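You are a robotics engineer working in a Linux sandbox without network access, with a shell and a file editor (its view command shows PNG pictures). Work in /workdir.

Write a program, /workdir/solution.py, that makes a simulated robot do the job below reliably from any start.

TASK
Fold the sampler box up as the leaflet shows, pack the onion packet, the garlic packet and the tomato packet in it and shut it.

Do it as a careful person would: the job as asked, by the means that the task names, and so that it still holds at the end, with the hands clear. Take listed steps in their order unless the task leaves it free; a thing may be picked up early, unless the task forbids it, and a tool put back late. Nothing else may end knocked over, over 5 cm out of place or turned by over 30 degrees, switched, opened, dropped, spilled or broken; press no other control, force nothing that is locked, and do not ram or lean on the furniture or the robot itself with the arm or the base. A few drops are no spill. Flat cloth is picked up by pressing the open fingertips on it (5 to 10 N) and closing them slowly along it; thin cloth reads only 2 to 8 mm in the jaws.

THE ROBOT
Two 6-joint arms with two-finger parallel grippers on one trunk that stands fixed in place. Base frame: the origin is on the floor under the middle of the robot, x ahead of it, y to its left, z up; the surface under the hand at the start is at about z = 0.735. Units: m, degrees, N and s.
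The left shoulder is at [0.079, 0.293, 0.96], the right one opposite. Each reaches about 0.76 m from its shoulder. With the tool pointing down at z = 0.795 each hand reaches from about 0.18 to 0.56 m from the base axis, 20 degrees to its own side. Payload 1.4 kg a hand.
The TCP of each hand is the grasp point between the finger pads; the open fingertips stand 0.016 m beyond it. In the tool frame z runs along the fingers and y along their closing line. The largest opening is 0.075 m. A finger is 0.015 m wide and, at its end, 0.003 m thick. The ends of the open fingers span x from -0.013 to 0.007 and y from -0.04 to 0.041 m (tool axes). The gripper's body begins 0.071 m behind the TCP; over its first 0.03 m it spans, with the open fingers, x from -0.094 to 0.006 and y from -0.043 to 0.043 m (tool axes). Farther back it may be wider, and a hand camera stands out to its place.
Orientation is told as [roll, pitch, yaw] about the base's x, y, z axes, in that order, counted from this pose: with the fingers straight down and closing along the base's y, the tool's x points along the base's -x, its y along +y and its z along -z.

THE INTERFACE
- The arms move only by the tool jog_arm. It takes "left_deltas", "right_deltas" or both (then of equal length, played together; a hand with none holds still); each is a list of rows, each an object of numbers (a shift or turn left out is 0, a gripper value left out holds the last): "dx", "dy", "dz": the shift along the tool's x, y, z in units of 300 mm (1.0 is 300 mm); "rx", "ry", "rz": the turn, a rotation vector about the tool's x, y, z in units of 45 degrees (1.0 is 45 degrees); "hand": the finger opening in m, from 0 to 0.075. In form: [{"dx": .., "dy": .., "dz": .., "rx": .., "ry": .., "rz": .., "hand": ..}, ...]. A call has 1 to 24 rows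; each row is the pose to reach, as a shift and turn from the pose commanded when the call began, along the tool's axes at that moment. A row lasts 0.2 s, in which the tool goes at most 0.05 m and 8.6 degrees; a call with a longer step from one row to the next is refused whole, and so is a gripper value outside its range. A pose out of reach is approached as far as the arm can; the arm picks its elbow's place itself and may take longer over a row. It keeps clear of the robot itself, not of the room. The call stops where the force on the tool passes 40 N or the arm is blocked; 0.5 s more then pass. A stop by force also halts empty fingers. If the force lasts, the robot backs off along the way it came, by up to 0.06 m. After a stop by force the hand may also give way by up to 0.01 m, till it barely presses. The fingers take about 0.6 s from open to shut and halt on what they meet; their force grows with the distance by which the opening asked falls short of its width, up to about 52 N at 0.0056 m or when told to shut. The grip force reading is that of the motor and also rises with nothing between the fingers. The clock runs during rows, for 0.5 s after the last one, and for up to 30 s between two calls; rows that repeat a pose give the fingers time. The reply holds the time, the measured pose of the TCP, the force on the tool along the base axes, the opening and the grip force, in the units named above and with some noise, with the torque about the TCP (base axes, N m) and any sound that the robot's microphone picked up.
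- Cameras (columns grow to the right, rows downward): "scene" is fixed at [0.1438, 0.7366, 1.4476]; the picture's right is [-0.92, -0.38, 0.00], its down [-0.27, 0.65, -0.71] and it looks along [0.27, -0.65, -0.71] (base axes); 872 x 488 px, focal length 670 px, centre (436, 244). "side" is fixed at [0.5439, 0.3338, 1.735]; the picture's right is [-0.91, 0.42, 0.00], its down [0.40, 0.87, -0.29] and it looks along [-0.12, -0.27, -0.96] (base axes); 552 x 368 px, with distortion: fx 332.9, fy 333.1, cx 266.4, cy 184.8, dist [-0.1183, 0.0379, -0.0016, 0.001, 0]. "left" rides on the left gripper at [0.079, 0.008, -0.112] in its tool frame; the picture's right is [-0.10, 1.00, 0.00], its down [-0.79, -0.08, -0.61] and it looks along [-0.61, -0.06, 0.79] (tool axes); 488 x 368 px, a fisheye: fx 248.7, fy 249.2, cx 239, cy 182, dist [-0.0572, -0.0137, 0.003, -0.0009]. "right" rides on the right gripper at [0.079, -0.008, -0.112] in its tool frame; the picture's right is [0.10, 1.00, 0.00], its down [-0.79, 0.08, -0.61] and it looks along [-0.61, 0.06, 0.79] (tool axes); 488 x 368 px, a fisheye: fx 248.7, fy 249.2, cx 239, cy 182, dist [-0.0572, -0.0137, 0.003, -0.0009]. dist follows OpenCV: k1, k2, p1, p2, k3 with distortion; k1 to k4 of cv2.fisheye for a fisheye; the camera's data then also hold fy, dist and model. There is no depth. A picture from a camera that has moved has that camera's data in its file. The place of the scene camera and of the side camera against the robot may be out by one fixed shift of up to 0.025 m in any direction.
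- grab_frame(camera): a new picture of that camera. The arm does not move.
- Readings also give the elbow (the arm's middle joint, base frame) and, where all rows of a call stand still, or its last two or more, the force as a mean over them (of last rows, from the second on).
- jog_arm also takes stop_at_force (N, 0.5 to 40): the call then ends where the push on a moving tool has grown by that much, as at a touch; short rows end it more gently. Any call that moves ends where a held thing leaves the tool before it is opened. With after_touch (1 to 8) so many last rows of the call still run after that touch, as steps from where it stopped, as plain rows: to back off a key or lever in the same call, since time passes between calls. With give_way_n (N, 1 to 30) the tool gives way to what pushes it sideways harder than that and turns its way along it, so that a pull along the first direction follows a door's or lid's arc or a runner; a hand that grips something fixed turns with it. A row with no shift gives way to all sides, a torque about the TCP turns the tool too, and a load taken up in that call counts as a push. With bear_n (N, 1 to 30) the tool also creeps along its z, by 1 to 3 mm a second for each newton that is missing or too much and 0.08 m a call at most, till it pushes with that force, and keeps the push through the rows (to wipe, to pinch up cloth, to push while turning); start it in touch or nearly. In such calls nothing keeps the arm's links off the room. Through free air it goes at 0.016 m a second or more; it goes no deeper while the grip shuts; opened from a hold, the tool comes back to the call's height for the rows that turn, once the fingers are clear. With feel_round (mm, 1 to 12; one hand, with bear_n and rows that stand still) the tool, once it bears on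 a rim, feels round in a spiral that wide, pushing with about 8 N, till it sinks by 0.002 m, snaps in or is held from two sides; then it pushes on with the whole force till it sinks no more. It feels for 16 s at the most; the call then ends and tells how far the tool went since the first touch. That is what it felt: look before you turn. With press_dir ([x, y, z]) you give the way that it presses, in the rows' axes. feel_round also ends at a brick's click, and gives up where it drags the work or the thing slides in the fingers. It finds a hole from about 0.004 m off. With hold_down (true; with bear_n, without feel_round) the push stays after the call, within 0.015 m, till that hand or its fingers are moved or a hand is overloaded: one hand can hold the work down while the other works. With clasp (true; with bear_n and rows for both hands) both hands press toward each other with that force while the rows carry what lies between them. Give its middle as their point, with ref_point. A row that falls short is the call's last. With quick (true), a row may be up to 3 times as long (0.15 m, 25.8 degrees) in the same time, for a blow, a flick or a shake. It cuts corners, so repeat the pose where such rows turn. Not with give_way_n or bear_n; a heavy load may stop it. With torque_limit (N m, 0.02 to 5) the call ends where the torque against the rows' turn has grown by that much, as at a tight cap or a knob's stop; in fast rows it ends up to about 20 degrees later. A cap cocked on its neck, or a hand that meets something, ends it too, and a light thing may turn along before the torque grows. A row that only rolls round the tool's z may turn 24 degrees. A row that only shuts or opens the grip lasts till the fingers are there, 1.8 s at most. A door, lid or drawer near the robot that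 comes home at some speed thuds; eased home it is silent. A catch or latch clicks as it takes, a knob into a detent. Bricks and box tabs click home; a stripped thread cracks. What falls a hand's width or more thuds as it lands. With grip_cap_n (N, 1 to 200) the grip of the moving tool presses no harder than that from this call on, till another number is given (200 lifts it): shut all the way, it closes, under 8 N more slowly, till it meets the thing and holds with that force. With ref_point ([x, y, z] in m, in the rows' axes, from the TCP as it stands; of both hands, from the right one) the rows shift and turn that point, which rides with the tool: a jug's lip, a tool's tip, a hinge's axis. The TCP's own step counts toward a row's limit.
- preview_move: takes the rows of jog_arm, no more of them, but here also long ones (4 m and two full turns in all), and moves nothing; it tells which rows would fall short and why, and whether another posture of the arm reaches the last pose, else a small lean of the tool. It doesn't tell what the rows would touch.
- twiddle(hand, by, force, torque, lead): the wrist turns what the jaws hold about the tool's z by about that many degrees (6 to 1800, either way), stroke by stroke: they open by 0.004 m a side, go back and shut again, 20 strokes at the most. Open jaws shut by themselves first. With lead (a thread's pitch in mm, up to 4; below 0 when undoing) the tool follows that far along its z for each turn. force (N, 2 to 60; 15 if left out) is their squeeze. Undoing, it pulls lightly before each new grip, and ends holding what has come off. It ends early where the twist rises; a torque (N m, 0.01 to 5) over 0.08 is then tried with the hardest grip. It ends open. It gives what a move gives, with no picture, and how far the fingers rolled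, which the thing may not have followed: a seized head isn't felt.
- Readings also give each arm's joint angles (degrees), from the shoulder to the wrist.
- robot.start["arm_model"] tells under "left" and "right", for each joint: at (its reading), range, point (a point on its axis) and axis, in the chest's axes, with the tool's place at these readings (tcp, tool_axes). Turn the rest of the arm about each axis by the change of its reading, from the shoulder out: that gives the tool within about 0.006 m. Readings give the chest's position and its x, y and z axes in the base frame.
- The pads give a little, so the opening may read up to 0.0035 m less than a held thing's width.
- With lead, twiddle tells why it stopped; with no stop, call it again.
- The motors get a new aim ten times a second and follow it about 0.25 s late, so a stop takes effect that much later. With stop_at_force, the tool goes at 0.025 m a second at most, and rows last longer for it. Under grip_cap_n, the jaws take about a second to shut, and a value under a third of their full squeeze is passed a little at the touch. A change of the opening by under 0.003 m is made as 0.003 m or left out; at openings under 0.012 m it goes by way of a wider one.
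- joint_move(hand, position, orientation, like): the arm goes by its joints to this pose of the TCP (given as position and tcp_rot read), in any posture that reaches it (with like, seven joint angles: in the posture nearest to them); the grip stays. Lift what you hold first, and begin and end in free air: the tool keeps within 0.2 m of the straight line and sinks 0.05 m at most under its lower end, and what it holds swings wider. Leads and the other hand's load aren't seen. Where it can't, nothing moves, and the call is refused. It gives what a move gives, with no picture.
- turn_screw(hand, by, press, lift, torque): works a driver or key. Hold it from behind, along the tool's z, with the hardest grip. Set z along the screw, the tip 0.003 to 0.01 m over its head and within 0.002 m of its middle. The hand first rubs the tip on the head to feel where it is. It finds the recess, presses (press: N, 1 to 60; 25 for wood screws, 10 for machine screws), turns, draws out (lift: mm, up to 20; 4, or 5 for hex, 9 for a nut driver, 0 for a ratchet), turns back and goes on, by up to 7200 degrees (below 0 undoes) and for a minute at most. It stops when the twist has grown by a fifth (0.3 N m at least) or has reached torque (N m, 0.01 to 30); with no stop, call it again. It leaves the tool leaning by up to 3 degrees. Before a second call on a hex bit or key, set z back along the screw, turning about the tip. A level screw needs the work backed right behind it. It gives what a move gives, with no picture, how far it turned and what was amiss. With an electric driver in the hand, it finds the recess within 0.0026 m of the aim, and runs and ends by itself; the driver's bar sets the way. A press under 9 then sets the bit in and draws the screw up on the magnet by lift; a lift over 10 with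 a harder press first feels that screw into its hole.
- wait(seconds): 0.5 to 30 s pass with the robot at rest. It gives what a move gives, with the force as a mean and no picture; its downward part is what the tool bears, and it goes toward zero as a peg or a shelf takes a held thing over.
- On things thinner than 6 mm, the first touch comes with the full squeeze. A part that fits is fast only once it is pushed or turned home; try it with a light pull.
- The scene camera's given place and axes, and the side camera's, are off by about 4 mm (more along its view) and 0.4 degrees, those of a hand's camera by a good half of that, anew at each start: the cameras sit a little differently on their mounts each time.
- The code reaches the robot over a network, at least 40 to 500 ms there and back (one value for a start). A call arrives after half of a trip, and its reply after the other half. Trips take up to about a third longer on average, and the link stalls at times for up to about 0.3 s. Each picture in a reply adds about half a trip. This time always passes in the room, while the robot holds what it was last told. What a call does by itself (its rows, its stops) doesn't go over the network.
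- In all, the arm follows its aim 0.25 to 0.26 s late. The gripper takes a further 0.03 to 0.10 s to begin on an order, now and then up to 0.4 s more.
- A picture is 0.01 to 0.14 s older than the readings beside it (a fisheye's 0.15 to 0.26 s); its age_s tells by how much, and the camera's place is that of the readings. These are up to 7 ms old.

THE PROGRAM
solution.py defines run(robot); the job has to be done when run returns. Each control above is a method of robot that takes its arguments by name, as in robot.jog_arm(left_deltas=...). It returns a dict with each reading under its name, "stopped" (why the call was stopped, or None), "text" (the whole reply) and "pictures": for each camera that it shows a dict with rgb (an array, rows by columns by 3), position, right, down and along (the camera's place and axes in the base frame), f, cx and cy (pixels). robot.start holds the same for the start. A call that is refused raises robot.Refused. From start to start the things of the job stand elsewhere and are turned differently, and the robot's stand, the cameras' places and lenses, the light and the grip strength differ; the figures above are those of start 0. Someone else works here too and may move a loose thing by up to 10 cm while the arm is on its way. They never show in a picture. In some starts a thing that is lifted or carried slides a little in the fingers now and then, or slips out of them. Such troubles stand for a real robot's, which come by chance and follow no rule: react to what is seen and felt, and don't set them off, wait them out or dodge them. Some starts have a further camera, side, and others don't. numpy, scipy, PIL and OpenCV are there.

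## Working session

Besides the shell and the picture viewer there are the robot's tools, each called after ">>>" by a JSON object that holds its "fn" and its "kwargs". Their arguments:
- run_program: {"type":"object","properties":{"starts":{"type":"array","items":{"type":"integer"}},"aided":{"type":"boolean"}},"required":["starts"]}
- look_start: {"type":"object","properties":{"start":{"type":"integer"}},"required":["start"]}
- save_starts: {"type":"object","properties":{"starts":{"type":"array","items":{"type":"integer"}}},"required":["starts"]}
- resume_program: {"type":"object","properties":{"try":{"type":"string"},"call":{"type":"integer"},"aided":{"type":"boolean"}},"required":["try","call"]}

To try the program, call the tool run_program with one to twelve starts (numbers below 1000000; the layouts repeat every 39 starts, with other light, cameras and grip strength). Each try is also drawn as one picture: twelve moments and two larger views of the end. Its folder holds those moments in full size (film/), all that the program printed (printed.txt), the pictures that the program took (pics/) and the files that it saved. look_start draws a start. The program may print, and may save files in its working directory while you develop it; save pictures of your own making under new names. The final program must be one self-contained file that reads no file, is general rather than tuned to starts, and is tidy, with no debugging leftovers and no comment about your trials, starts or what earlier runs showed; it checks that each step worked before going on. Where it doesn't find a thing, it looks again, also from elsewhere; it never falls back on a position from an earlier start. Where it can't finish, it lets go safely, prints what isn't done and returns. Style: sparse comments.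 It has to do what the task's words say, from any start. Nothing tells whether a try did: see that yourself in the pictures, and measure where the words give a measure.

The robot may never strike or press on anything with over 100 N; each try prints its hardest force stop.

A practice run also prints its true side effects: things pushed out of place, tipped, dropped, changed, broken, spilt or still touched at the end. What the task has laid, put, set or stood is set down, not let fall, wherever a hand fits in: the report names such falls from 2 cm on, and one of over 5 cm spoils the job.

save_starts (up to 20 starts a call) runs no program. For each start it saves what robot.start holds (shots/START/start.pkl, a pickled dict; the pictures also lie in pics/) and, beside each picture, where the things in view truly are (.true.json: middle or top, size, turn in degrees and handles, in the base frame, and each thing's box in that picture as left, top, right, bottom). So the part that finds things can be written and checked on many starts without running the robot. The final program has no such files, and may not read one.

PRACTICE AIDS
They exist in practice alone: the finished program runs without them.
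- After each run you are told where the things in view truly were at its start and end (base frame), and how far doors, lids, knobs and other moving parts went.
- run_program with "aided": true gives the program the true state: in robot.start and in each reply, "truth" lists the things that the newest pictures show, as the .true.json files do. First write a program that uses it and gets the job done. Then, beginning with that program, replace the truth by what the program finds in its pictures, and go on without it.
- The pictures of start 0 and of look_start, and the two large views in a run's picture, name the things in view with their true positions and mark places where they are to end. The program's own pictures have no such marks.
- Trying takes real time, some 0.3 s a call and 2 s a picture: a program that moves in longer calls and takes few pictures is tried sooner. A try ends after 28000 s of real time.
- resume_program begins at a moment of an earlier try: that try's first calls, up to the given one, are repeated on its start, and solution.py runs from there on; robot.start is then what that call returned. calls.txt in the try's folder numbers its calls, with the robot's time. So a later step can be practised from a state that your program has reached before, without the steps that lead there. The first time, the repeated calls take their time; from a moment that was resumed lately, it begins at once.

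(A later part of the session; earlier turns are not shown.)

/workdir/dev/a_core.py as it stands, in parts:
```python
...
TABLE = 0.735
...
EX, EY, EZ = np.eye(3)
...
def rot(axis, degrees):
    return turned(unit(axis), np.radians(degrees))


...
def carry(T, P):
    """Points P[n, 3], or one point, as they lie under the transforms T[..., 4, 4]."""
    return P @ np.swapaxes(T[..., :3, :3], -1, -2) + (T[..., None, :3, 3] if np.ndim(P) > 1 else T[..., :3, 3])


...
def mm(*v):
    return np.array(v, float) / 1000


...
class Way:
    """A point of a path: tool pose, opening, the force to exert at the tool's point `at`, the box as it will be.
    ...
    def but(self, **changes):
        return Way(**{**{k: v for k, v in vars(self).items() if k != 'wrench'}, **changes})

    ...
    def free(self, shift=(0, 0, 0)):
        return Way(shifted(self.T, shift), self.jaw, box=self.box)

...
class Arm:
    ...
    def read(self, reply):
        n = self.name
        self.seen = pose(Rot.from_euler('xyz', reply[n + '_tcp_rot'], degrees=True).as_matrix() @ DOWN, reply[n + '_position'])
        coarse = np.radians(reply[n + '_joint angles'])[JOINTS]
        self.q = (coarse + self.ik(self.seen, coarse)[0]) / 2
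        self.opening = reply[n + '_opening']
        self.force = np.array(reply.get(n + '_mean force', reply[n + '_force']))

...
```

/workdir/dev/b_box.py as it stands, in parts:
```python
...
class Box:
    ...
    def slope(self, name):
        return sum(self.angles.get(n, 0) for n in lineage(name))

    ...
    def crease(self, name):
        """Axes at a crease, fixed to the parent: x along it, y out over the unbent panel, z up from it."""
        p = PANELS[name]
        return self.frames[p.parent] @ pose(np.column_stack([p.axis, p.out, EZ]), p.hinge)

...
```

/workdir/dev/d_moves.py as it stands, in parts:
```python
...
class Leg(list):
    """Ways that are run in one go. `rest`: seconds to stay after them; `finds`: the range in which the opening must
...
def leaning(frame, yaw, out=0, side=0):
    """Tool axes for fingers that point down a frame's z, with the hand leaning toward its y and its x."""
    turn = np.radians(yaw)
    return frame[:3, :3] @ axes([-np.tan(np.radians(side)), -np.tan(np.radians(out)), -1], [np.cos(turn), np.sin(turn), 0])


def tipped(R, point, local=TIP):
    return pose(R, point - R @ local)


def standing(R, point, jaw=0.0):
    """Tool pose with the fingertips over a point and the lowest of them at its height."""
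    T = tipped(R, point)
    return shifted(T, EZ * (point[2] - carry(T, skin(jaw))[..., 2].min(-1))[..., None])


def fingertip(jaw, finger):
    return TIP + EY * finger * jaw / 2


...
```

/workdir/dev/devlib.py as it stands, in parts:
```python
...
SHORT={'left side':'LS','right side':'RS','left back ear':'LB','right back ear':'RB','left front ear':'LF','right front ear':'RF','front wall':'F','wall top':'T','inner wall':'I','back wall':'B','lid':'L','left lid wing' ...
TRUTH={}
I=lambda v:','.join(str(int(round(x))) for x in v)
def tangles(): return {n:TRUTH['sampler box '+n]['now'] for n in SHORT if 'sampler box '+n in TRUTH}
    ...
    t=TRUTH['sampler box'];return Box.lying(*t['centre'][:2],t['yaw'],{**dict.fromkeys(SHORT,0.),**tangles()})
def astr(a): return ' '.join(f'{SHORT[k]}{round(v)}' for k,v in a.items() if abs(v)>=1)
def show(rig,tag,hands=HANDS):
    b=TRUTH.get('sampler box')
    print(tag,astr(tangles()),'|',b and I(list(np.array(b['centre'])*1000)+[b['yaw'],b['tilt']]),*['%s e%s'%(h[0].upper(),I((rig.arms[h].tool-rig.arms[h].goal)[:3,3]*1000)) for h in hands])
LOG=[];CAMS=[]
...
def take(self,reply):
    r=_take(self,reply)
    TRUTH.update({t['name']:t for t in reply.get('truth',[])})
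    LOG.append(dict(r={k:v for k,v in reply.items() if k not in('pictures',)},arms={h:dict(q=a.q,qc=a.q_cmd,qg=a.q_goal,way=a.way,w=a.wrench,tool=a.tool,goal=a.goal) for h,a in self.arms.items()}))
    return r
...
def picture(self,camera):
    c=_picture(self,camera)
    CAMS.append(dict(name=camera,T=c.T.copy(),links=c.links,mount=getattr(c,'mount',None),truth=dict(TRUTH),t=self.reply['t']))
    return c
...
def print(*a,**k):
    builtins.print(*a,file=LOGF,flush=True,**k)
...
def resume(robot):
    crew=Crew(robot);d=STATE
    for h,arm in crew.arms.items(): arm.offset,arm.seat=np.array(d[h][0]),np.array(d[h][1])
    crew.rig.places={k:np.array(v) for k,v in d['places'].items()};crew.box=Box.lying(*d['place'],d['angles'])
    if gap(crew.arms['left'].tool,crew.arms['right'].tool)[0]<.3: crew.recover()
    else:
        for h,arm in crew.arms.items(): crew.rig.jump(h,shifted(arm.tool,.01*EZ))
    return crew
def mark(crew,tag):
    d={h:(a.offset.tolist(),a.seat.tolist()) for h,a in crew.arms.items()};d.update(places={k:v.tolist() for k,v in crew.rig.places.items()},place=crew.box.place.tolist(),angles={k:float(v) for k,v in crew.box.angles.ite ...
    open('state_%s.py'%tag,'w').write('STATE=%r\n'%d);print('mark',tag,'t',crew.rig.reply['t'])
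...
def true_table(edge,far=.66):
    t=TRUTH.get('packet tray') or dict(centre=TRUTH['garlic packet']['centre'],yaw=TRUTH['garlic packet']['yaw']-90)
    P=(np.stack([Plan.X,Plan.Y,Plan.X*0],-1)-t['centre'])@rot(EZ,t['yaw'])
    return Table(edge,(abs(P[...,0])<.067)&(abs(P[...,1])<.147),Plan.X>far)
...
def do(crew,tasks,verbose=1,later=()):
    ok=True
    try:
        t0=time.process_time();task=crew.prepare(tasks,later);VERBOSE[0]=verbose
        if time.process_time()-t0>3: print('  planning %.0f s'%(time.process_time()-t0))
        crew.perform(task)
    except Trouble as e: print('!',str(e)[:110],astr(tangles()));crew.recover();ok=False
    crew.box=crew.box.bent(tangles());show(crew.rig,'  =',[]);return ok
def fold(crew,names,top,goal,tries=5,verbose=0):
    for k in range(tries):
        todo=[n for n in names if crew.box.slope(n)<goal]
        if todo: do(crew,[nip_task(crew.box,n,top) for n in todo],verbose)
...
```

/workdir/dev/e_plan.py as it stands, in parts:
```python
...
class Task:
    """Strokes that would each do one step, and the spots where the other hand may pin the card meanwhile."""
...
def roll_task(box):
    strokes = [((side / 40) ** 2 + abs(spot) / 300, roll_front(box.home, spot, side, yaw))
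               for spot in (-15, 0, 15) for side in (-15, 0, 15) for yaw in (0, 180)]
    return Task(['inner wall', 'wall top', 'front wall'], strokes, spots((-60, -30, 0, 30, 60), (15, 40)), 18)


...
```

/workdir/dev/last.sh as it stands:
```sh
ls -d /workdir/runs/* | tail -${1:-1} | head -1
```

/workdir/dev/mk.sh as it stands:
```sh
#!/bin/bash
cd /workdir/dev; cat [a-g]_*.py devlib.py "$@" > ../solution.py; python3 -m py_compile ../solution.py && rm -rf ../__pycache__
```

```bash
cd /workdir/dev; cp ../runs/043_start11/state_lift.py s11_lift.py; cp ../runs/043_start11/state_ears.py s11_ears.py; cp ../runs/043_start11/state_inner.py s11_inner.py; grep -n -E " 475\.1 " ../runs/043_start11/calls.txt
python3 - <<'E'
import re
s=open('devlib.py').read()
s=s.replace("""    TRUTH.update({t['name']:t for t in reply.get('truth',[])})
    LOG""","""    TRUTH.update({t['name']:t for t in reply.get('truth',[])});FRESH[:]=[t['name'] for t in reply.get('truth',[])]
    LOG""").replace("TRUTH={}\n","TRUTH={};FRESH=[]\n")
s=s.replace("f'{SHORT[k]}{round(v)}' for k,v","f'{SHORT[k]}{round(v)}'+'?'*('sampler box '+k not in FRESH) for k,v")
open('devlib.py','w').write(s)
E
cat > x4.py <<'E'
def roll_front(box, spot, side, yaw):
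    C = box.crease('front wall')
    finger = -int(np.sign(leaning(C, yaw)[:, 1] @ C[:3, 1]))
    def way(front, top, inner, radius, lean, jaw=None, inward=0, down=0, off=0, **more):
        bent = box.bent({'front wall': front, 'wall top': top, 'inner wall': inner})
        point = carry(bent.frames['inner wall'], mm(spot, -123 - radius, -1.5 - off))
        jaw = round(point[1] + 0.0705, 4) if jaw is None else jaw
        R, tip = rot(C[:3, 0], -lean) @ leaning(C, yaw, 0, side), fingertip(jaw, finger)
        return Way(tipped(R, point, tip), jaw, inward * EY - down * EZ, bent, tip, **more)
    front, top = box.angles['front wall'], box.slope('inner wall') - box.angles['front wall']
    start = way(front, top, 0, 20, 20, 0.05, off=16)
    W=[way(front, top, 0, 20, 20, 0.05), way(62, top + 8, 2, 21, 18, 0.05, 2), way(80, max(top + 12, 50), 5, 22, 14, 0.05, 2.5, 1.5),
       way(88, 62, 8, 23, 10, 0.05, 2.5, 4), way(89, 75, 10, 24, 7, 0.05, 2, 6),way(89, 85, 12, 25, 5, 0.05, 1, 8),way(89, 88, 25, 25, 3, 0.045, 0, 9),
       way(89, 88, 38, 25, 0, 0.04, -2, 9),way(89, 88, 50, 26, 0, 0.035, -4, 8),way(89, 88, 62, 27, 0, 0.03, -5, 6)]
    clear = way(90, 90, 90, 33, 0, 0.03, off=10)
    return [Leg([start.free(0.04 * EZ)], speed=0.1), Leg([start]), *[Leg([w], speed=0.04) for w in W],
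            Leg([way(90, 90, 75, 30, 0, None, -1, 5, order=0)], 1,speed=0.03, squeeze=12, closing=0.03),
            Leg([way(90, 90, 90, 33, 0, None, 0, 5, order=0)], 1,speed=0.03, squeeze=22),
            Leg([way(90, 90, 90, 38, 0, None, 0, 16, order=0)], 1,speed=0.03, squeeze=10),
            Leg([way(90, 90, 90, 38, 0, None, 0, 0, order=0)], speed=0.03, squeeze=10),
            Leg([clear, clear, clear.free(0.045 * EZ)], speed=0.1, squeeze=200)]
def main(robot):
    crew=resume(robot);crew.rig.picture('scene');crew.table=true_table(.217)
    do(crew,[roll_task(crew.box)]);crew.rig.picture('scene');show(crew.rig,'end');mark(crew,'roll')
E
./mk.sh x4.py s11_lift.py
```

```text
248:248 475.1 s jog_arm
```

>>> {"fn": "resume_program", "kwargs": {"try": "runs/043_start11", "call": 312, "aided": true}}

```text
start 11: the program ran to its end; ended at 650 s after 46 calls; force stops 0; side effects: none; picture: runs/044_start11/film.png
truly, at the start (base frame, m): sampler box middle [0.375, 0.141, 0.736], turned -5.0 degrees; onion packet middle [0.541, -0.25, 0.751], turned 141.0 degrees; sampler box inside top [0.375, 0.142, 0.738], turned -5.0 degrees; garlic packet middle [0.47, -0.198, 0.751], turned 144.0 degrees; tomato packet middle [0.398, -0.147, 0.751], turned 147.0 degrees; sampler box front wall middle [0.367, 0.048, 0.736], turned to -0.0 degrees (shut 90.0, open 0.0); sampler box left side middle [0.255, 0.151, 0.736], turned to 0.0 degrees (shut 90.0, open 0.0); sampler box left front ear middle [0.247, 0.056, 0.736], turned to -0.0 degrees (shut 90.0, open 0.0); sampler box wall top middle [0.365, 0.021, 0.736], turned to -0.0 degrees (shut 90.0, open 0.0); sampler box inner wall middle [0.362, -0.005, 0.736], turned to 0.0 degrees (shut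 90.0, open 0.0); sampler box back wall middle [0.382, 0.233, 0.736], turned to -0.0 degrees (shut 90.0, open 0.0); sampler box left back ear middle [0.263, 0.242, 0.736], turned to 0.0 degrees (shut 90.0, open 0.0); sampler box right side middle [0.494, 0.131, 0.736], turned to 0.0 degrees (shut 90.0, open 0.0); sampler box right front ear middle [0.486, 0.036, 0.736], turned to -0.0 degrees (shut 90.0, open 0.0); sampler box right back ear middle [0.502, 0.223, 0.736], turned to 0.0 degrees (shut 90.0, open 0.0); sampler box lid middle [0.39, 0.32, 0.736], turned to -0.0 degrees (shut 90.0, open 0.0)
truly, at the end (base frame, m): sampler box middle [0.381, 0.119, 0.736], turned -19.0 degrees; onion packet middle [0.541, -0.25, 0.751], turned 141.0 degrees; sampler box inside top [0.382, 0.121, 0.738], turned -19.0 degrees; garlic packet middle [0.47, -0.198, 0.751], turned 144.0 degrees; tomato packet middle [0.398, -0.147, 0.751], turned 147.0 degrees; sampler box inner wall middle [0.355, 0.042, 0.796], turned to 37.2 degrees (shut 90.0, open 0.0); sampler box left back ear middle [0.334, 0.209, 0.762], turned to 81.5 degrees (shut 90.0, open 0.0); sampler box wall top middle [0.349, 0.026, 0.776], turned to 47.6 degrees (shut 90.0, open 0.0); sampler box front wall middle [0.354, 0.04, 0.755], turned to 50.4 degrees (shut 90.0, open 0.0); sampler box back wall middle [0.411, 0.207, 0.737], turned to 0.3 degrees (shut 90.0, open 0.0); sampler box left side middle [0.287, 0.151, 0.76], turned to 84.4 degrees (shut 90.0, open 0.0); sampler box right front ear middle [0.426, 0.03, 0.763], turned to 81.4 degrees (shut 90.0, open 0.0); sampler box left front ear middle [0.292, 0.076, 0.763], turned to 82.6 degrees (shut 90.0, open 0.0); sampler box right back ear middle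 [0.476, 0.167, 0.763], turned to 68.8 degrees (shut 90.0, open 0.0); sampler box right side middle [0.475, 0.088, 0.76], turned to 82.9 degrees (shut 90.0, open 0.0); sampler box lid middle [0.439, 0.29, 0.737], turned to -0.4 degrees (shut 90.0, open 0.0)
truly, parts that move: sampler box front wall turns from 90 (shut) to 0 (open) degrees: -0 at the start, -4.8 to 90.7 on the way, 50.4 at the end; sampler box left side turns from 90 (shut) to 0 (open) degrees: 0 at the start, 0 to 146.6 on the way, 84.4 at the end; sampler box left front ear turns from 90 (shut) to 0 (open) degrees: -0 at the start, -23.1 to 123.9 on the way, 82.6 at the end; sampler box wall top turns from 90 (shut) to 0 (open) degrees: -0 at the start, -0.2 to 118.3 on the way, 47.6 at the end; sampler box inner wall turns from 90 (shut) to 0 (open) degrees: 0 at the start, -7.6 to 64.4 on the way, 37.2 at the end; sampler box back wall turns from 90 (shut) to 0 (open) degrees: -0 at the start, -3.6 to 1.3 on the way, 0.3 at the end; sampler box left back ear turns from 90 (shut) to 0 (open) degrees: 0 at the start, -23.4 to 147.2 on the way, 81.5 at the end; sampler box right side turns from 90 (shut) to 0 (open) degrees: 0 at the start, 0 to 143.8 on the way, 82.9 at the end
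```

```bash
cd /workdir/dev; cat $(./last.sh)/log.txt
```

```text
> left side left z 7,0,-100 x 0,-100,0 hold None err 5,1,0 t 593.8 cpu 0.1
  slid 9 380,125,-18 -> 381,119,-19
> inner wall right z 0,34,-94 x -100,0,0 hold -30,40,3 err 3,3,0 t 613.5 cpu 0.2
   jaw 50.0/50.0 e -2,1,2 F 1,-1,3 x 0,0,0 lag 10 
   jaw 50.0/50.0 e 1,3,4 F -3,-6,1 x 0,0,0 lag 5 RF71 F46
   jaw 50.0/50.0 e 3,10,9 F -3,-8,1 x 0,0,0 lag 7 LS80 LF84 RF81 F68 T45
   jaw 50.0/50.0 e 3,8,6 F -3,-9,1 x 0,0,0 lag 9 LS80 LF89 RF94 F83 T52 I2
   jaw 50.0/50.0 e 2,8,3 F -4,-10,2 x 0,0,0 lag 13 RS78 LF99 RF108 F91 T62 I5
   jaw 50.0/50.0 e 2,6,0 F -4,-9,4 x 0,0,0 lag 20 LS87 RS86 LF98 RF104 F90 T75 I9
   jaw 50.0/50.0 e 2,2,-8 F -3,-8,4 x 0,0,0 lag 26 LS90 RS90 LF91 RF91 F90 T97 I9
   jaw 45.0/45.0 e 1,1,-4 F -2,-6,6 x 0,0,0 lag 36 LS90 RS90 LF90 RF90 F90 T98 I15
   jaw 40.0/40.0 e 1,-1,-5 F -2,-6,7 x 0,0,0 lag 43 LS90 RS90 LF90 RF90 F90 T99 I28
   jaw 34.8/35.0 e 1,-9,-12 F -1,-1,6 x 0,0,0 lag 50 LS90 RS90 LF90 RF90 F90 T98 I58
   jaw 29.5/30.0 e 2,-6,-9 F 1,7,6 x 0,0,0 lag 55 LS90 RS90 LF90 RF90 F90 T98 I58
   jaw 21.5/17.7 e 1,0,-2 F -3,-10,6 x 0,0,0 lag 28 LS90 RS90 LF90 RF90 F89 T97 I61
   jaw 20.5/10.0 e 4,3,3 F 1,4,5 x 0,0,0 lag 19 LS90 RS90 LF90 RF90 F89 T95 I64
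   jaw 20.8/10.0 e 2,2,5 F 1,2,21 x 0,0,0 lag 76 LS90 RS90 LF90 RF90 F89 T95 I64
   jaw 20.8/10.0 e 3,3,7 F 0,1,6 x 0,0,0 lag 18 LS90 RS90 LF90 RF90 F89 T95 I64
   jaw 29.5/30.0 e 2,-3,-2 F -1,-1,-2 x 0,0,0 lag 16 RS84 LF87 RF86 F66 T63 I43
  = LS84 RS83 LB82 RB69 LF83 RF81 F50 T48 I37 | 381,119,736,-19,0
end LS84 RS83 LB82 RB69 LF83 RF81 F50 T48 I37 | 381,119,736,-19,0 L e4,0,0 R e3,-3,-5
mark roll t 649.6
```

```bash
cd /workdir/dev; python3 - <<'E'
s=open('x4.py').read()
a=s.index("    W=[");b=s.index("def main")
s=s[:a]+'''    W=[way(front, top, 0, 20, 20, 0.05), way(62, top + 8, 2, 21, 18, 0.05, 1), way(80, max(top + 12, 50), 5, 22, 14, 0.05, 1.5, 1),
       way(88, 62, 6, 23, 10, 0.05, 1.5, 3), way(89, 75, 9, 24, 7, 0.05, 1.5, 5),way(89, 92, 10, 25, 5, 0.05, 1, 7),way(89, 95, 22, 25, 3, 0.045, 0, 8),
       way(89, 95, 36, 25, 0, 0.04, -2.5, 7),way(89, 90, 54, 26, 2, 0.035, -5.5, 3),way(89, 80, 75, 26, 6, 0.03, -7, -1)]
    clear = way(90, 90, 90, 33, 0, 0.03, off=10)
    return [Leg([start.free(0.04 * EZ)], speed=0.1), Leg([start]), *[Leg([w], speed=0.04) for w in W],
            Leg([way(90, 75, 92, 28, 8, None, -2, -1, order=0)], 1,speed=0.03, squeeze=12, closing=0.03),
            Leg([way(90, 75, 105, 29, 0, None, 0, 0, order=0)], 1,speed=0.03, squeeze=20),
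            Leg([way(90, 90, 90, 34, -4, None, 0, 16, order=0)], 1,speed=0.03, squeeze=12),
            Leg([way(90, 90, 90, 34, 0, None, 0, 0, order=0)], speed=0.03, squeeze=12),
            Leg([clear, clear, clear.free(0.045 * EZ)], speed=0.1, squeeze=200)]
'''+s[b:]
open('x4.py','w').write(s)
E
./mk.sh x4.py s11_lift.py
```

```text
(no output)
```

>>> {"fn": "resume_program", "kwargs": {"try": "runs/043_start11", "call": 312, "aided": true}}

```text
start 11: the program ran to its end; ended at 650 s after 46 calls; force stops 0; side effects: none; picture: runs/045_start11/film.png
truly, at the start (base frame, m): sampler box middle [0.375, 0.141, 0.736], turned -5.0 degrees; onion packet middle [0.541, -0.25, 0.751], turned 141.0 degrees; sampler box inside top [0.375, 0.142, 0.738], turned -5.0 degrees; garlic packet middle [0.47, -0.198, 0.751], turned 144.0 degrees; tomato packet middle [0.398, -0.147, 0.751], turned 147.0 degrees; sampler box front wall middle [0.367, 0.048, 0.736], turned to -0.0 degrees (shut 90.0, open 0.0); sampler box left side middle [0.255, 0.151, 0.736], turned to 0.0 degrees (shut 90.0, open 0.0); sampler box left front ear middle [0.247, 0.056, 0.736], turned to -0.0 degrees (shut 90.0, open 0.0); sampler box wall top middle [0.365, 0.021, 0.736], turned to -0.0 degrees (shut 90.0, open 0.0); sampler box inner wall middle [0.362, -0.005, 0.736], turned to 0.0 degrees (shut 90.0, open 0.0); sampler box back wall middle [0.382, 0.233, 0.736], turned to -0.0 degrees (shut 90.0, open 0.0); sampler box left back ear middle [0.263, 0.242, 0.736], turned to 0.0 degrees (shut 90.0, open 0.0); sampler box right side middle [0.494, 0.131, 0.736], turned to 0.0 degrees (shut 90.0, open 0.0); sampler box right front ear middle [0.486, 0.036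, 0.736], turned to -0.0 degrees (shut 90.0, open 0.0); sampler box right back ear middle [0.502, 0.223, 0.736], turned to 0.0 degrees (shut 90.0, open 0.0); sampler box lid middle [0.39, 0.32, 0.736], turned to -0.0 degrees (shut 90.0, open 0.0)
truly, at the end (base frame, m): sampler box middle [0.379, 0.12, 0.736], turned -19.0 degrees; onion packet middle [0.541, -0.25, 0.751], turned 141.0 degrees; sampler box inside top [0.38, 0.121, 0.738], turned -19.0 degrees; garlic packet middle [0.47, -0.198, 0.751], turned 144.0 degrees; tomato packet middle [0.398, -0.147, 0.751], turned 147.0 degrees; sampler box inner wall middle [0.353, 0.042, 0.797], turned to 33.2 degrees (shut 90.0, open 0.0); sampler box wall top middle [0.348, 0.026, 0.776], turned to 48.4 degrees (shut 90.0, open 0.0); sampler box left back ear middle [0.333, 0.209, 0.762], turned to 81.3 degrees (shut 90.0, open 0.0); sampler box front wall middle [0.352, 0.04, 0.755], turned to 50.7 degrees (shut 90.0, open 0.0); sampler box back wall middle [0.409, 0.207, 0.737], turned to 0.3 degrees (shut 90.0, open 0.0); sampler box right back ear middle [0.474, 0.167, 0.763], turned to 68.8 degrees (shut 90.0, open 0.0); sampler box right front ear middle [0.424, 0.031, 0.763], turned to 81.5 degrees (shut 90.0, open 0.0); sampler box left front ear middle [0.291, 0.076, 0.763], turned to 82.7 degrees (shut 90.0, open 0.0); sampler box left side middle [0.286, 0.151, 0.76], turned to 84.4 degrees (shut 90.0, open 0.0); sampler box right side middle [0.473, 0.088, 0.76], turned to 82.9 degrees (shut 90.0, open 0.0); sampler box lid middle [0.437, 0.29, 0.737], turned to -0.4 degrees (shut 90.0, open 0.0)
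truly, parts that move: sampler box front wall turns from 90 (shut) to 0 (open) degrees: -0 at the start, -0 to 91 on the way, 50.7 at the end; sampler box left side turns from 90 (shut) to 0 (open) degrees: 0 at the start, 0 to 90.1 on the way, 84.4 at the end; sampler box left front ear turns from 90 (shut) to 0 (open) degrees: -0 at the start, -0 to 99.1 on the way, 82.7 at the end; sampler box wall top turns from 90 (shut) to 0 (open) degrees: -0 at the start, -0 to 98.7 on the way, 48.4 at the end; sampler box inner wall turns from 90 (shut) to 0 (open) degrees: 0 at the start, 0 to 59.6 on the way, 33.2 at the end; sampler box back wall turns from 90 (shut) to 0 (open) degrees: -0 at the start, -0.6 to 0.4 on the way, 0.3 at the end; sampler box left back ear turns from 90 (shut) to 0 (open) degrees: 0 at the start, 0 to 81.5 on the way, 81.3 at the end; sampler box right side turns from 90 (shut) to 0 (open) degrees: 0 at the start, 0 to 90.1 on the way, 82.9 at the end
```

```bash
cd /workdir/dev; cat $(./last.sh)/log.txt
```

```text
> left side left z 7,0,-100 x 0,-100,0 hold None err 4,2,0 t 593.8 cpu 0.2
  slid 9 380,125,-18 -> 379,120,-19
> inner wall right z 0,34,-94 x -100,0,0 hold 0,40,3 err 4,3,0 t 613.5 cpu 0.2
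   jaw 50.0/50.0 e 1,1,1 F 1,-1,3 x 0,0,0 lag 11 
   jaw 50.0/50.0 e 1,1,1 F -3,-6,1 x 0,0,0 lag 4 F44
   jaw 50.0/50.0 e 2,2,2 F -4,-7,0 x 0,0,0 lag 7 LF85 RF80 F67 T41
   jaw 50.0/50.0 e 2,1,1 F -3,-8,1 x 0,0,0 lag 9 LF88 RF94 F84 T49
   jaw 50.0/50.0 e 2,-1,0 F -4,-10,2 x 0,0,0 lag 13 RS78 LF97 RF107 F91 T60 I4
   jaw 49.8/50.0 e 2,-3,2 F -3,-10,6 x 0,0,0 lag 21 RS83 LF99 RF107 F91 T69 I8
   jaw 50.0/50.0 e 1,-5,-3 F -3,-10,6 x 0,0,0 lag 25 LS90 RS90 LF90 RF90 F90 T97 I11
   jaw 43.7/45.0 e 1,-3,1 F -3,-8,8 x 0,0,0 lag 37 LS90 RS90 LF90 RF90 F91 T98 I14
   jaw 40.0/40.0 e 1,-3,5 F -3,-6,9 x 0,0,0 lag 47 LS90 RS90 LF90 RF90 F91 T99 I17
   jaw 35.2/35.0 e 3,-4,5 F 3,10,5 x 0,0,0 lag 45 LS90 RS90 LF90 RF90 F90 T99 I31
   jaw 30.2/30.0 e 4,0,8 F 4,12,2 x 0,0,0 lag 49 LS90 RS90 LF90 RF90 F90 T98 I31
   jaw 22.2/16.0 e 4,1,12 F 2,5,2 x 0,0,0 lag 13 LS90 RS90 LF90 RF90 F90 T98 I37
   jaw 15.2/9.8 e 2,1,12 F -3,-11,4 x 0,0,0 lag 16 LS90 RS90 LF90 RF90 F90 T98 I59
   jaw 16.8/10.0 e 0,0,16 F -1,-7,21 x 0,0,0 lag 75 LS90 RS90 LF90 RF90 F90 T97 I60
   jaw 16.0/10.0 e 2,2,18 F 3,7,7 x 0,0,0 lag 12 LS90 RS90 LF90 RF90 F90 T97 I60
   jaw 30.0/30.0 e 2,-2,-1 F 0,0,-3 x 0,0,0 lag 16 LS86 RS85 LF87 RF86 F68 T65 I38
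  = LS84 RS83 LB81 RB69 LF83 RF82 F51 T48 I33 | 379,120,736,-19,0
end LS84 RS83 LB81 RB69 LF83 RF82 F51 T48 I33 | 379,120,736,-19,0 L e3,-1,2 R e2,-2,-4
mark roll t 649.5
```

```bash
cd /workdir/dev; python3 - <<'E'
s=open('x4.py').read()
a=s.index("    W=[");b=s.index("def main")
s=s[:a]+'''    W=[way(front, top, 0, 20, 20, 0.05), way(62, top + 8, 2, 22, 18, 0.05, 1), way(80, max(top + 12, 50), 5, 24, 14, 0.05, 1.5, 1),
       way(88, 62, 6, 27, 10, 0.05, 1.5, 3), way(89, 75, 9, 29, 7, 0.05, 1.5, 5),way(89, 92, 10, 30, 5, 0.05, 1, 7),way(89, 95, 22, 30, 3, 0.045, 0, 8),
       way(89, 95, 36, 31, 0, 0.045, -2, 9),way(89, 96, 52, 35, 0, 0.04, -4, 8),way(89, 96, 60, 43, 0, 0.034, -4, 8)]
    clear = way(90, 90, 90, 33, 0, 0.03, off=10)
    return [Leg([start.free(0.04 * EZ)], speed=0.1), Leg([start]), Leg(W[:5],speed=.04),Leg(W[5:8],speed=.04),*[Leg([w], speed=0.04) for w in W[8:]],
            Leg([way(90, 96, 60, 43, 0, None, -1, 1, order=0)], 1,speed=0.03, squeeze=12, closing=0.03),
            Leg([way(90, 90, 90, 39, 0, None, 0, 0, order=0)], 1,speed=0.03, squeeze=22),
            Leg([way(90, 90, 90, 39, 0, None, 0, 0, order=0)], 1,speed=0.03, squeeze=35),
            Leg([way(90, 90, 90, 43, -4, None, 0, 16, order=0)], 1,speed=0.03, squeeze=12),
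            Leg([way(90, 90, 90, 40, 0, None, 0, 0, order=0)], speed=0.03, squeeze=12),
            Leg([clear, clear, clear.free(0.045 * EZ)], speed=0.1, squeeze=200)]
'''+s[b:]
open('x4.py','w').write(s)
E
./mk.sh x4.py s11_lift.py
```

```text
(no output)
```

>>> {"fn": "resume_program", "kwargs": {"try": "runs/043_start11", "call": 312, "aided": true}}

```text
start 11: the program ran to its end; ended at 592 s after 8 calls; force stops 0; side effects: none; picture: runs/046_start11/film.png
truly, at the start (base frame, m): sampler box middle [0.375, 0.141, 0.736], turned -5.0 degrees; onion packet middle [0.541, -0.25, 0.751], turned 141.0 degrees; sampler box inside top [0.375, 0.142, 0.738], turned -5.0 degrees; garlic packet middle [0.47, -0.198, 0.751], turned 144.0 degrees; tomato packet middle [0.398, -0.147, 0.751], turned 147.0 degrees; sampler box front wall middle [0.367, 0.048, 0.736], turned to -0.0 degrees (shut 90.0, open 0.0); sampler box left side middle [0.255, 0.151, 0.736], turned to 0.0 degrees (shut 90.0, open 0.0); sampler box left front ear middle [0.247, 0.056, 0.736], turned to -0.0 degrees (shut 90.0, open 0.0); sampler box wall top middle [0.365, 0.021, 0.736], turned to -0.0 degrees (shut 90.0, open 0.0); sampler box inner wall middle [0.362, -0.005, 0.736], turned to 0.0 degrees (shut 90.0, open 0.0); sampler box back wall middle [0.382, 0.233, 0.736], turned to -0.0 degrees (shut 90.0, open 0.0); sampler box left back ear middle [0.263, 0.242, 0.736], turned to 0.0 degrees (shut 90.0, open 0.0); sampler box right side middle [0.494, 0.131, 0.736], turned to 0.0 degrees (shut 90.0, open 0.0); sampler box right front ear middle [0.486, 0.036, 0.736], turned to -0.0 degrees (shut 90.0, open 0.0); sampler box right back ear middle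 [0.502, 0.223, 0.736], turned to 0.0 degrees (shut 90.0, open 0.0); sampler box lid middle [0.39, 0.32, 0.736], turned to -0.0 degrees (shut 90.0, open 0.0)
truly, at the end (base frame, m): sampler box middle [0.404, 0.186, 0.736], turned -36.0 degrees; onion packet middle [0.541, -0.25, 0.751], turned 141.0 degrees; sampler box inside top [0.405, 0.187, 0.738], turned -36.0 degrees; garlic packet middle [0.47, -0.198, 0.751], turned 144.0 degrees; tomato packet middle [0.398, -0.147, 0.751], turned 147.0 degrees; sampler box left back ear middle [0.382, 0.288, 0.766], turned to 81.5 degrees (shut 90.0, open 0.0); sampler box left side middle [0.32, 0.246, 0.759], turned to 74.1 degrees (shut 90.0, open 0.0); sampler box left front ear middle [0.297, 0.169, 0.767], turned to 68.6 degrees (shut 90.0, open 0.0); sampler box left lid wing middle [0.422, 0.398, 0.737], turned to 0.2 degrees (shut 90.0, open 0.0); sampler box back wall middle [0.458, 0.261, 0.737], turned to 0.0 degrees (shut 90.0, open 0.0); sampler box inner wall middle [0.337, 0.093, 0.795], turned to 0.1 degrees (shut 90.0, open 0.0); sampler box wall top middle [0.341, 0.1, 0.77], turned to 33.6 degrees (shut 90.0, open 0.0); sampler box front wall middle [0.353, 0.115, 0.752], turned to 39.7 degrees (shut 90.0, open 0.0); sampler box lid middle [0.509, 0.332, 0.737], turned to -0.0 degrees (shut 90.0, open 0.0); sampler box right back ear middle [0.512, 0.2, 0.766], turned to 68.9 degrees (shut 90.0, open 0.0); packet tray middle [0.47, -0.198, 0.74], turned 54.0 degrees
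truly, parts that move: sampler box front wall turns from 90 (shut) to 0 (open) degrees: -0 at the start, -0 to 39.7 on the way, 39.7 at the end; sampler box left side turns from 90 (shut) to 0 (open) degrees: 0 at the start, 0 to 74.1 on the way, 74.1 at the end; sampler box left front ear turns from 90 (shut) to 0 (open) degrees: -0 at the start, -0 to 68.6 on the way, 68.6 at the end; sampler box wall top turns from 90 (shut) to 0 (open) degrees: -0 at the start, -0 to 33.6 on the way, 33.6 at the end; sampler box inner wall turns from 90 (shut) to 0 (open) degrees: 0 at the start, 0 to 0.1 on the way, 0.1 at the end; sampler box back wall turns from 90 (shut) to 0 (open) degrees: -0 at the start, -0 to -0 on the way, 0 at the end; sampler box left back ear turns from 90 (shut) to 0 (open) degrees: 0 at the start, 0 to 81.5 on the way, 81.5 at the end; sampler box right side turns from 90 (shut) to 0 (open) degrees: 0 at the start, 0 to 73.3 on the way, 73.3 at the end
```

```bash
cd /workdir/dev; cat $(./last.sh)/log.txt
```

```text
! no way to get at the inner wall LS74 RS73? LB82 RB69 LF69 RF69? F40 T34
  = LS74 RS73? LB82 RB69 LF69 RF69? F40 T34 | 404,186,736,-36,0
end LS74 RS73? LB82 RB69 LF69 RF69? F40 T34 | 404,186,736,-36,0 L e0,-2,-1 R e-1,0,-1
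mark roll t 592.1
```

```bash
cd /workdir/dev; sed -i "s/Task(\['inner wall', 'wall top', 'front wall'\], strokes/Task(['inner wall', 'wall top', 'front wall', 'floor'], strokes/" e_plan.py; ./mk.sh x4.py s11_lift.py
```

```text
(no output)
```

>>> {"fn": "resume_program", "kwargs": {"try": "runs/043_start11", "call": 312, "aided": true}}

```text
start 11: the program ran to its end; ended at 647 s after 42 calls; force stops 0; side effects: none; picture: runs/047_start11/film.png
truly, at the start (base frame, m): sampler box middle [0.375, 0.141, 0.736], turned -5.0 degrees; onion packet middle [0.541, -0.25, 0.751], turned 141.0 degrees; sampler box inside top [0.375, 0.142, 0.738], turned -5.0 degrees; garlic packet middle [0.47, -0.198, 0.751], turned 144.0 degrees; tomato packet middle [0.398, -0.147, 0.751], turned 147.0 degrees; sampler box front wall middle [0.367, 0.048, 0.736], turned to -0.0 degrees (shut 90.0, open 0.0); sampler box left side middle [0.255, 0.151, 0.736], turned to 0.0 degrees (shut 90.0, open 0.0); sampler box left front ear middle [0.247, 0.056, 0.736], turned to -0.0 degrees (shut 90.0, open 0.0); sampler box wall top middle [0.365, 0.021, 0.736], turned to -0.0 degrees (shut 90.0, open 0.0); sampler box inner wall middle [0.362, -0.005, 0.736], turned to 0.0 degrees (shut 90.0, open 0.0); sampler box back wall middle [0.382, 0.233, 0.736], turned to -0.0 degrees (shut 90.0, open 0.0); sampler box left back ear middle [0.263, 0.242, 0.736], turned to 0.0 degrees (shut 90.0, open 0.0); sampler box right side middle [0.494, 0.131, 0.736], turned to 0.0 degrees (shut 90.0, open 0.0); sampler box right front ear middle [0.486, 0.036, 0.736], turned to -0.0 degrees (shut 90.0, open 0.0); sampler box right back ear middle [0.502, 0.223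, 0.736], turned to 0.0 degrees (shut 90.0, open 0.0); sampler box lid middle [0.39, 0.32, 0.736], turned to -0.0 degrees (shut 90.0, open 0.0)
truly, at the end (base frame, m): sampler box middle [0.38, 0.119, 0.736], turned -18.0 degrees; onion packet middle [0.541, -0.25, 0.751], turned 141.0 degrees; sampler box inside top [0.38, 0.121, 0.738], turned -18.0 degrees; garlic packet middle [0.47, -0.198, 0.751], turned 144.0 degrees; tomato packet middle [0.398, -0.147, 0.751], turned 147.0 degrees; sampler box wall top middle [0.359, 0.056, 0.784], turned to 76.4 degrees (shut 90.0, open 0.0); sampler box left back ear middle [0.335, 0.207, 0.76], turned to 81.5 degrees (shut 90.0, open 0.0); sampler box inner wall middle [0.36, 0.06, 0.762], turned to 102.5 degrees (shut 90.0, open 0.0); sampler box front wall middle [0.358, 0.053, 0.76], turned to 89.6 degrees (shut 90.0, open 0.0); sampler box back wall middle [0.409, 0.207, 0.737], turned to 0.1 degrees (shut 90.0, open 0.0); sampler box left side middle [0.288, 0.15, 0.76], turned to 89.7 degrees (shut 90.0, open 0.0); sampler box left front ear middle [0.295, 0.078, 0.76], turned to 89.6 degrees (shut 90.0, open 0.0); sampler box right front ear middle [0.423, 0.035, 0.761], turned to 89.6 degrees (shut 90.0, open 0.0); sampler box right back ear middle [0.472, 0.167, 0.761], turned to 68.8 degrees (shut 90.0, open 0.0); sampler box right side middle [0.472, 0.088, 0.76], turned to 88.6 degrees (shut 90.0, open 0.0); sampler box lid middle [0.437, 0.29, 0.737], turned to -0.1 degrees (shut 90.0, open 0.0)
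truly, parts that move: sampler box front wall turns from 90 (shut) to 0 (open) degrees: -0 at the start, -0 to 90.8 on the way, 89.6 at the end; sampler box left side turns from 90 (shut) to 0 (open) degrees: 0 at the start, 0 to 90.2 on the way, 89.7 at the end; sampler box left front ear turns from 90 (shut) to 0 (open) degrees: -0 at the start, -0 to 98.2 on the way, 89.6 at the end; sampler box wall top turns from 90 (shut) to 0 (open) degrees: -0 at the start, -0 to 98.5 on the way, 76.4 at the end; sampler box inner wall turns from 90 (shut) to 0 (open) degrees: 0 at the start, 0 to 109.6 on the way, 102.5 at the end; sampler box back wall turns from 90 (shut) to 0 (open) degrees: -0 at the start, -0 to 0.3 on the way, 0.1 at the end; sampler box left back ear turns from 90 (shut) to 0 (open) degrees: 0 at the start, 0 to 81.5 on the way, 81.5 at the end; sampler box right side turns from 90 (shut) to 0 (open) degrees: 0 at the start, 0 to 90.2 on the way, 88.6 at the end
```

```bash
cd /workdir/dev; cat $(./last.sh)/log.txt
```

```text
> left side left z 7,0,-100 x 0,-100,0 hold None err 5,1,0 t 593.7 cpu 0.1
  slid 9 380,125,-18 -> 380,119,-19
> inner wall right z 26,33,-91 x -97,9,-24 hold -30,40,3 err 6,2,0 t 614.2 cpu 0.2
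   jaw 50.0/50.0 e 0,1,2 F 1,-1,3 x 0,0,0 lag 9 
   jaw 50.0/50.0 e 1,-4,2 F -2,-10,5 x 0,0,0 lag 20 RS85 LF98 RF103 F91 T72 I10
   jaw 44.0/45.0 e -1,-5,-5 F -1,-3,6 x 0,0,0 lag 47 LS90 RS90 LF90 RF90 F90 T98 I42
   jaw 40.5/40.0 e -1,-8,-7 F 1,3,8 x 0,0,0 lag 63 LS90 RS90 LF90 RF90 F90 T98 I58
   jaw 34.0/34.0 e -1,-4,-5 F -2,-5,7 x 0,0,0 lag 52 LS90 RS90 LF90 RF90 F90 T97 I59
   jaw 26.0/27.3 e -2,-3,-3 F -2,-10,0 x 0,0,0 lag 8 LS90 RS90 LF90 RF90 F89 T97 I61
   jaw 17.5/10.0 e 2,2,-3 F 1,4,-2 x 0,0,0 lag 8 LS90 RS89 LF90 RF90 F89 T77 I92
   jaw 8.8/10.0 e 2,-2,-2 F 1,5,-2 x 0,0,0 lag 9 LS90 RS88 LF90 RF90 F90 T70 I110
   jaw 9.7/10.0 e -3,-3,-1 F -2,-8,16 x 0,0,0 lag 59 LS90 RS89 LF90 RF90 F90 T75 I106
   jaw 9.0/10.0 e 1,-2,-1 F 3,8,0 x 0,0,0 lag 8 LS90 RS89 LF90 RF90 F90 T75 I106
   jaw 29.7/30.0 e 2,-1,-4 F -1,0,-3 x 0,0,0 lag 18 LS90 RS89 LF90 RF90 F90 T76 I103
  = LS90 RS89 LB82 RB69 LF90 RF90 F90 T76 I102 | 380,119,736,-18,0
end LS90 RS89 LB82 RB69 LF90 RF90 F90 T76 I102 | 380,119,736,-18,0 L e3,0,1 R e1,-2,-5
mark roll t 647.3
```

```bash
cd /workdir/dev; cp ../runs/047_start11/state_roll.py s11_roll.py; tail -2 ../runs/047_start11/calls.txt; python3 - <<'E'
import pickle
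s,L,C=pickle.load(open('../runs/047_start11/log.pkl','rb'))
import re
for e in L:
    for l in e['r']['text'].splitlines():
        if not re.match(r'(t:|left|right|chest)',l): print(e['r']['t'],l[:150])
print(L[-1]['r'].keys())
E
python3 - <<'E'
s=open('x4.py').read()
open('x_roll.py','w').write(s[:s.index('def main')])
E
cat > x5.py <<'E'
def press_task(box):
    strokes=[]
    for spot,yaw,lean,side in itertools.product((-30,0,30),(90,270),(0,15,-15),(0,15,-15)):
        R=leaning(np.eye(4),yaw,lean,side)
        T=standing(R,mm(spot,-64.5,51)+TABLE*EZ)
        w=Way(T,0,box=box.home)
        strokes.append(((lean/40)**2+(side/40)**2+abs(spot)/300,[Leg([w.free(.015*EZ)],speed=.1),Leg([w.but(force=-3*EZ,speed=.015)]),*[Leg([w.but(force=-f*EZ)],.5) for f in (7,12,18,25)],Leg([w,w.free(.02*EZ)])]))
    return Task(['wall top','inner wall','front wall'],strokes)
def main(robot):
    crew=resume(robot);crew.rig.picture('scene');crew.table=true_table(.217)
    do(crew,[press_task(crew.box)]);crew.rig.picture('scene');show(crew.rig,'end');mark(crew,'click')
    fold(crew,['left lid wing','right lid wing'],160,81,8,0);mark(crew,'wings')
    fold(crew,['lid flap'],170,95,5,1);mark(crew,'flap')
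E
./mk.sh x5.py s11_roll.py
```

```text
353 647.3 s jog_arm
354 647.4 s grab_frame
dict_keys(['stopped', 'text', 't', 'left_position', 'left_tcp_rot', 'left_force', 'left_wrist_torque', 'left_opening', 'left_grip_force', 'left_joint angles', 'left_elbow', 'right_position', 'right_tcp_rot', 'right_force', 'right_wrist_torque', 'right_opening', 'right_grip_force', 'right_joint angles', 'right_elbow', "left joints allow a turn about the tool's z of", "right joints allow a turn about the tool's z of", 'chest position', 'chest axes', 'truth'])
```

>>> {"fn": "resume_program", "kwargs": {"try": "runs/047_start11", "call": 354, "aided": true}}

```text
start 11: the program ran to its end; ended at 892 s after 142 calls; force stops 0; side effects: none; picture: runs/048_start11/film.png
truly, at the start (base frame, m): sampler box middle [0.375, 0.141, 0.736], turned -5.0 degrees; onion packet middle [0.541, -0.25, 0.751], turned 141.0 degrees; sampler box inside top [0.375, 0.142, 0.738], turned -5.0 degrees; garlic packet middle [0.47, -0.198, 0.751], turned 144.0 degrees; tomato packet middle [0.398, -0.147, 0.751], turned 147.0 degrees; sampler box front wall middle [0.367, 0.048, 0.736], turned to -0.0 degrees (shut 90.0, open 0.0); sampler box left side middle [0.255, 0.151, 0.736], turned to 0.0 degrees (shut 90.0, open 0.0); sampler box left front ear middle [0.247, 0.056, 0.736], turned to -0.0 degrees (shut 90.0, open 0.0); sampler box wall top middle [0.365, 0.021, 0.736], turned to -0.0 degrees (shut 90.0, open 0.0); sampler box inner wall middle [0.362, -0.005, 0.736], turned to 0.0 degrees (shut 90.0, open 0.0); sampler box back wall middle [0.382, 0.233, 0.736], turned to -0.0 degrees (shut 90.0, open 0.0); sampler box left back ear middle [0.263, 0.242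, 0.736], turned to 0.0 degrees (shut 90.0, open 0.0); sampler box right side middle [0.494, 0.131, 0.736], turned to 0.0 degrees (shut 90.0, open 0.0); sampler box right front ear middle [0.486, 0.036, 0.736], turned to -0.0 degrees (shut 90.0, open 0.0); sampler box right back ear middle [0.502, 0.223, 0.736], turned to 0.0 degrees (shut 90.0, open 0.0); sampler box lid middle [0.39, 0.32, 0.736], turned to -0.0 degrees (shut 90.0, open 0.0)
truly, at the end (base frame, m): sampler box middle [0.368, 0.116, 0.737], turned -12.0 degrees; onion packet middle [0.541, -0.25, 0.751], turned 141.0 degrees; sampler box inside top [0.369, 0.117, 0.738], turned -12.0 degrees; garlic packet middle [0.47, -0.198, 0.751], turned 144.0 degrees; tomato packet middle [0.398, -0.147, 0.751], turned 147.0 degrees; sampler box lid flap middle [0.421, 0.359, 0.755], turned to 76.2 degrees (shut 90.0, open 0.0); sampler box lid middle [0.406, 0.292, 0.737], turned to -0.0 degrees (shut 90.0, open 0.0); sampler box right lid wing middle [0.497, 0.275, 0.754], turned to 89.1 degrees (shut 90.0, open 0.0); sampler box left lid wing middle [0.316, 0.315, 0.754], turned to 85.6 degrees (shut 90.0, open 0.0); sampler box back wall middle [0.388, 0.206, 0.737], turned to -0.0 degrees (shut 90.0, open 0.0); sampler box right back ear middle [0.455, 0.174, 0.76], turned to 68.6 degrees (shut 90.0, open 0.0); sampler box left back ear middle [0.314, 0.199, 0.76], turned to 81.3 degrees (shut 90.0, open 0.0); sampler box right side middle [0.463, 0.095, 0.76], turned to 89.2 degrees (shut 90.0, open 0.0); sampler box left side middle [0.274, 0.136, 0.76], turned to 89.6 degrees (shut 90.0, open 0.0); sampler box inner wall middle [0.355, 0.055, 0.76], turned to 89.2 degrees (shut 90.0, open 0.0);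 sampler box wall top middle [0.354, 0.051, 0.784], turned to 90.0 degrees (shut 90.0, open 0.0)
truly, parts that move: sampler box front wall turns from 90 (shut) to 0 (open) degrees: -0 at the start, -0 to 90.8 on the way, 89.4 at the end; sampler box left side turns from 90 (shut) to 0 (open) degrees: 0 at the start, 0 to 90.2 on the way, 89.6 at the end; sampler box left front ear turns from 90 (shut) to 0 (open) degrees: -0 at the start, -0 to 98.2 on the way, 89.6 at the end; sampler box wall top turns from 90 (shut) to 0 (open) degrees: -0 at the start, -0 to 98.5 on the way, 90 at the end; sampler box inner wall turns from 90 (shut) to 0 (open) degrees: 0 at the start, 0 to 109.6 on the way, 89.2 at the end; sampler box back wall turns from 90 (shut) to 0 (open) degrees: -0 at the start, -0.2 to 0.3 on the way, -0 at the end; sampler box left back ear turns from 90 (shut) to 0 (open) degrees: 0 at the start, 0 to 81.5 on the way, 81.3 at the end; sampler box right side turns from 90 (shut) to 0 (open) degrees: 0 at the start, 0 to 90.2 on the way, 89.2 at the end
```

```bash
cd /workdir/dev; cat $(./last.sh)/log.txt
```

```text
> wall top left z 0,0,-100 x 0,100,0 hold None err 7,-1,-1 t 664.5 cpu 0.2
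   jaw 0.0/0.0 e -2,0,6 F 2,-2,8 x 0,0,0 lag 23 T81 I98
   jaw 0.0/0.0 e -2,0,5 F 2,-2,14 x 0,0,0 lag 32 T82 I97
   jaw 0.0/0.0 e -3,0,4 F -1,0,17 x 0,0,0 lag 45 T85 I94
   jaw 0.0/0.0 e -3,0,3 F 1,0,23 x 0,0,0 lag 59 T89 I90
   jaw 0.0/0.0 e -6,1,-1 F -1,0,28 x 0,0,0 lag 73 T90 I89
   jaw 0.0/0.0 e 0,2,-1 F -1,0,-3 x 0,0,0 lag 14 T90 I89
  = LS90 RS89 LB82 RB69 LF90 RF90 F89 T90 I89 | 380,119,736,-18,0
end LS90 RS89 LB82 RB69 LF90 RF90 F89 T90 I89 | 380,119,736,-18,0 L e2,0,2 R e0,0,-2
mark click t 680.5
> left lid wing left z 4,0,-100 x 0,-100,0 hold None err 3,3,0 t 688.8 cpu 0.2
  = LS90 RS89 LB82 RB69 LF90 RF90? F89? T90? I89 LW17 | 378,120,737,-18,0
> right lid wing left z -4,0,-100 x 0,-100,0 hold None err 1,3,0 t 706.0 cpu 0.2
  = LS90 RS89 LB82 RB69 LF90? RF90 F89? T90? I89 LW17 RW14 | 385,121,737,-19,0
> left lid wing left z 4,21,-98 x -1,98,21 hold None err 2,1,-1 t 728.1 cpu 0.2
  = LS90 RS89? LB81 RB69 LF90 RF90? F89? T90 I89 LW86 RW14 | 385,121,737,-20,0
> right lid wing left z -4,0,-100 x 0,-100,0 hold None err 1,5,0 t 755.7 cpu 0.2
! stopped in row 6 (left hand): the arm was blocked; the commanded pose is now the measured one LS90 RS89 LB81 RB69 LF90? RF90 F89? T90? I89 LW86 RW133
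  = LS90 RS89? LB81 RB69 LF90 RF90? F89? T90 I89? LW86 RW67 | 365,116,737,-12,0
> right lid wing left z 16,-21,-96 x -3,-98,21 hold None err 6,5,1 t 783.9 cpu 0.3
  = LS90 RS89 LB81 RB69 LF90? RF90 F89? T90? I89 LW86 RW89 | 367,117,737,-12,0
mark wings t 800.5
> lid flap left z 0,-4,-100 x -100,0,0 hold None err 0,3,0 t 804.6 cpu 0.2
   jaw 74.7/75.0 e -3,0,1 F -2,-2,18 x 0,0,0 lag 40 
   jaw 70.0/66.0 e -2,1,1 F 2,7,22 x 0,0,0 lag 54 
   jaw 59.5/60.3 e 0,0,1 F 2,6,14 x 0,0,0 lag 56 P44
   jaw 75.0/75.0 e 0,2,-1 F 0,-1,-3 x 0,0,0 lag 14 P18
  = LS90 RS89 LB81 RB69 LF90? RF90? F89? T90? I89 LW86 RW89 P18 | 366,114,737,-12,0
> lid flap left z 0,-4,-100 x -100,0,0 hold None err 2,2,0 t 819.3 cpu 0.2
   jaw 74.7/75.0 e -2,-2,1 F 2,2,18 x 0,0,0 lag 37 P16
   jaw 39.3/41.6 e 0,-5,0 F -3,2,20 x 0,0,0 lag 65 P110
   jaw 8.0/3.8 e 1,0,1 F -3,4,19 x 0,0,0 lag 70 P163
   jaw 75.0/75.0 e -1,2,-3 F 0,-1,-4 x 0,0,0 lag 15 P94
  = LS90 RS89 LB81 RB69 LF90? RF90? F89? T90 I89 LW86 RW89 P94 | 366,112,737,-12,0
> lid flap left z 0,25,-97 x -100,0,0 hold None err 3,4,0 t 840.1 cpu 0.1
   jaw 74.5/75.0 e -2,-1,1 F -2,0,20 x 0,0,0 lag 40 
   jaw 53.5/60.7 e -1,-7,-1 F -1,1,23 x 0,0,0 lag 57 P108
   jaw 8.3/9.8 e 0,-4,0 F -4,2,20 x 0,0,0 lag 54 
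   jaw 75.0/75.0 e 0,1,-2 F 0,-1,-3 x 0,0,0 lag 13 P76
  = LS90 RS89 LB81 RB69 LF90? RF90? F89? T90 I89 LW86 RW89 P76 | 367,113,737,-12,0
> lid flap left z 0,23,-97 x -100,0,0 hold None err 2,4,0 t 858.1 cpu 0.1
   jaw 74.5/75.0 e 0,-1,1 F -1,0,20 x 0,0,0 lag 40 
   jaw 53.5/60.7 e 2,-8,-1 F 0,1,22 x 0,0,0 lag 57 P109
   jaw 13.5/9.8 e 3,-2,1 F -3,2,21 x 0,0,0 lag 58 P95
   jaw 75.0/75.0 e 1,-1,-3 F 0,-1,-3 x 0,0,0 lag 14 
  = LS90 RS89 LB81 RB69 LF90? RF90? F89? T90 I89 LW86 RW89 P76 | 367,114,737,-12,0
> lid flap left z 0,22,-98 x -100,0,0 hold None err 2,5,0 t 876.0 cpu 0.1
   jaw 74.7/75.0 e 0,0,1 F 1,-1,18 x 0,0,0 lag 38 
   jaw 53.5/60.7 e 1,-7,-1 F 1,1,20 x 0,0,0 lag 55 P108
   jaw 11.8/9.8 e 2,-4,1 F -2,3,19 x 0,0,0 lag 54 P95
   jaw 75.0/75.0 e -1,4,-3 F -1,0,-3 x 0,0,0 lag 15 
  = LS90 RS89 LB81 RB69 LF90? RF90? F89? T90 I89 LW86 RW89 P76 | 368,116,737,-12,0
mark flap t 892.4
```

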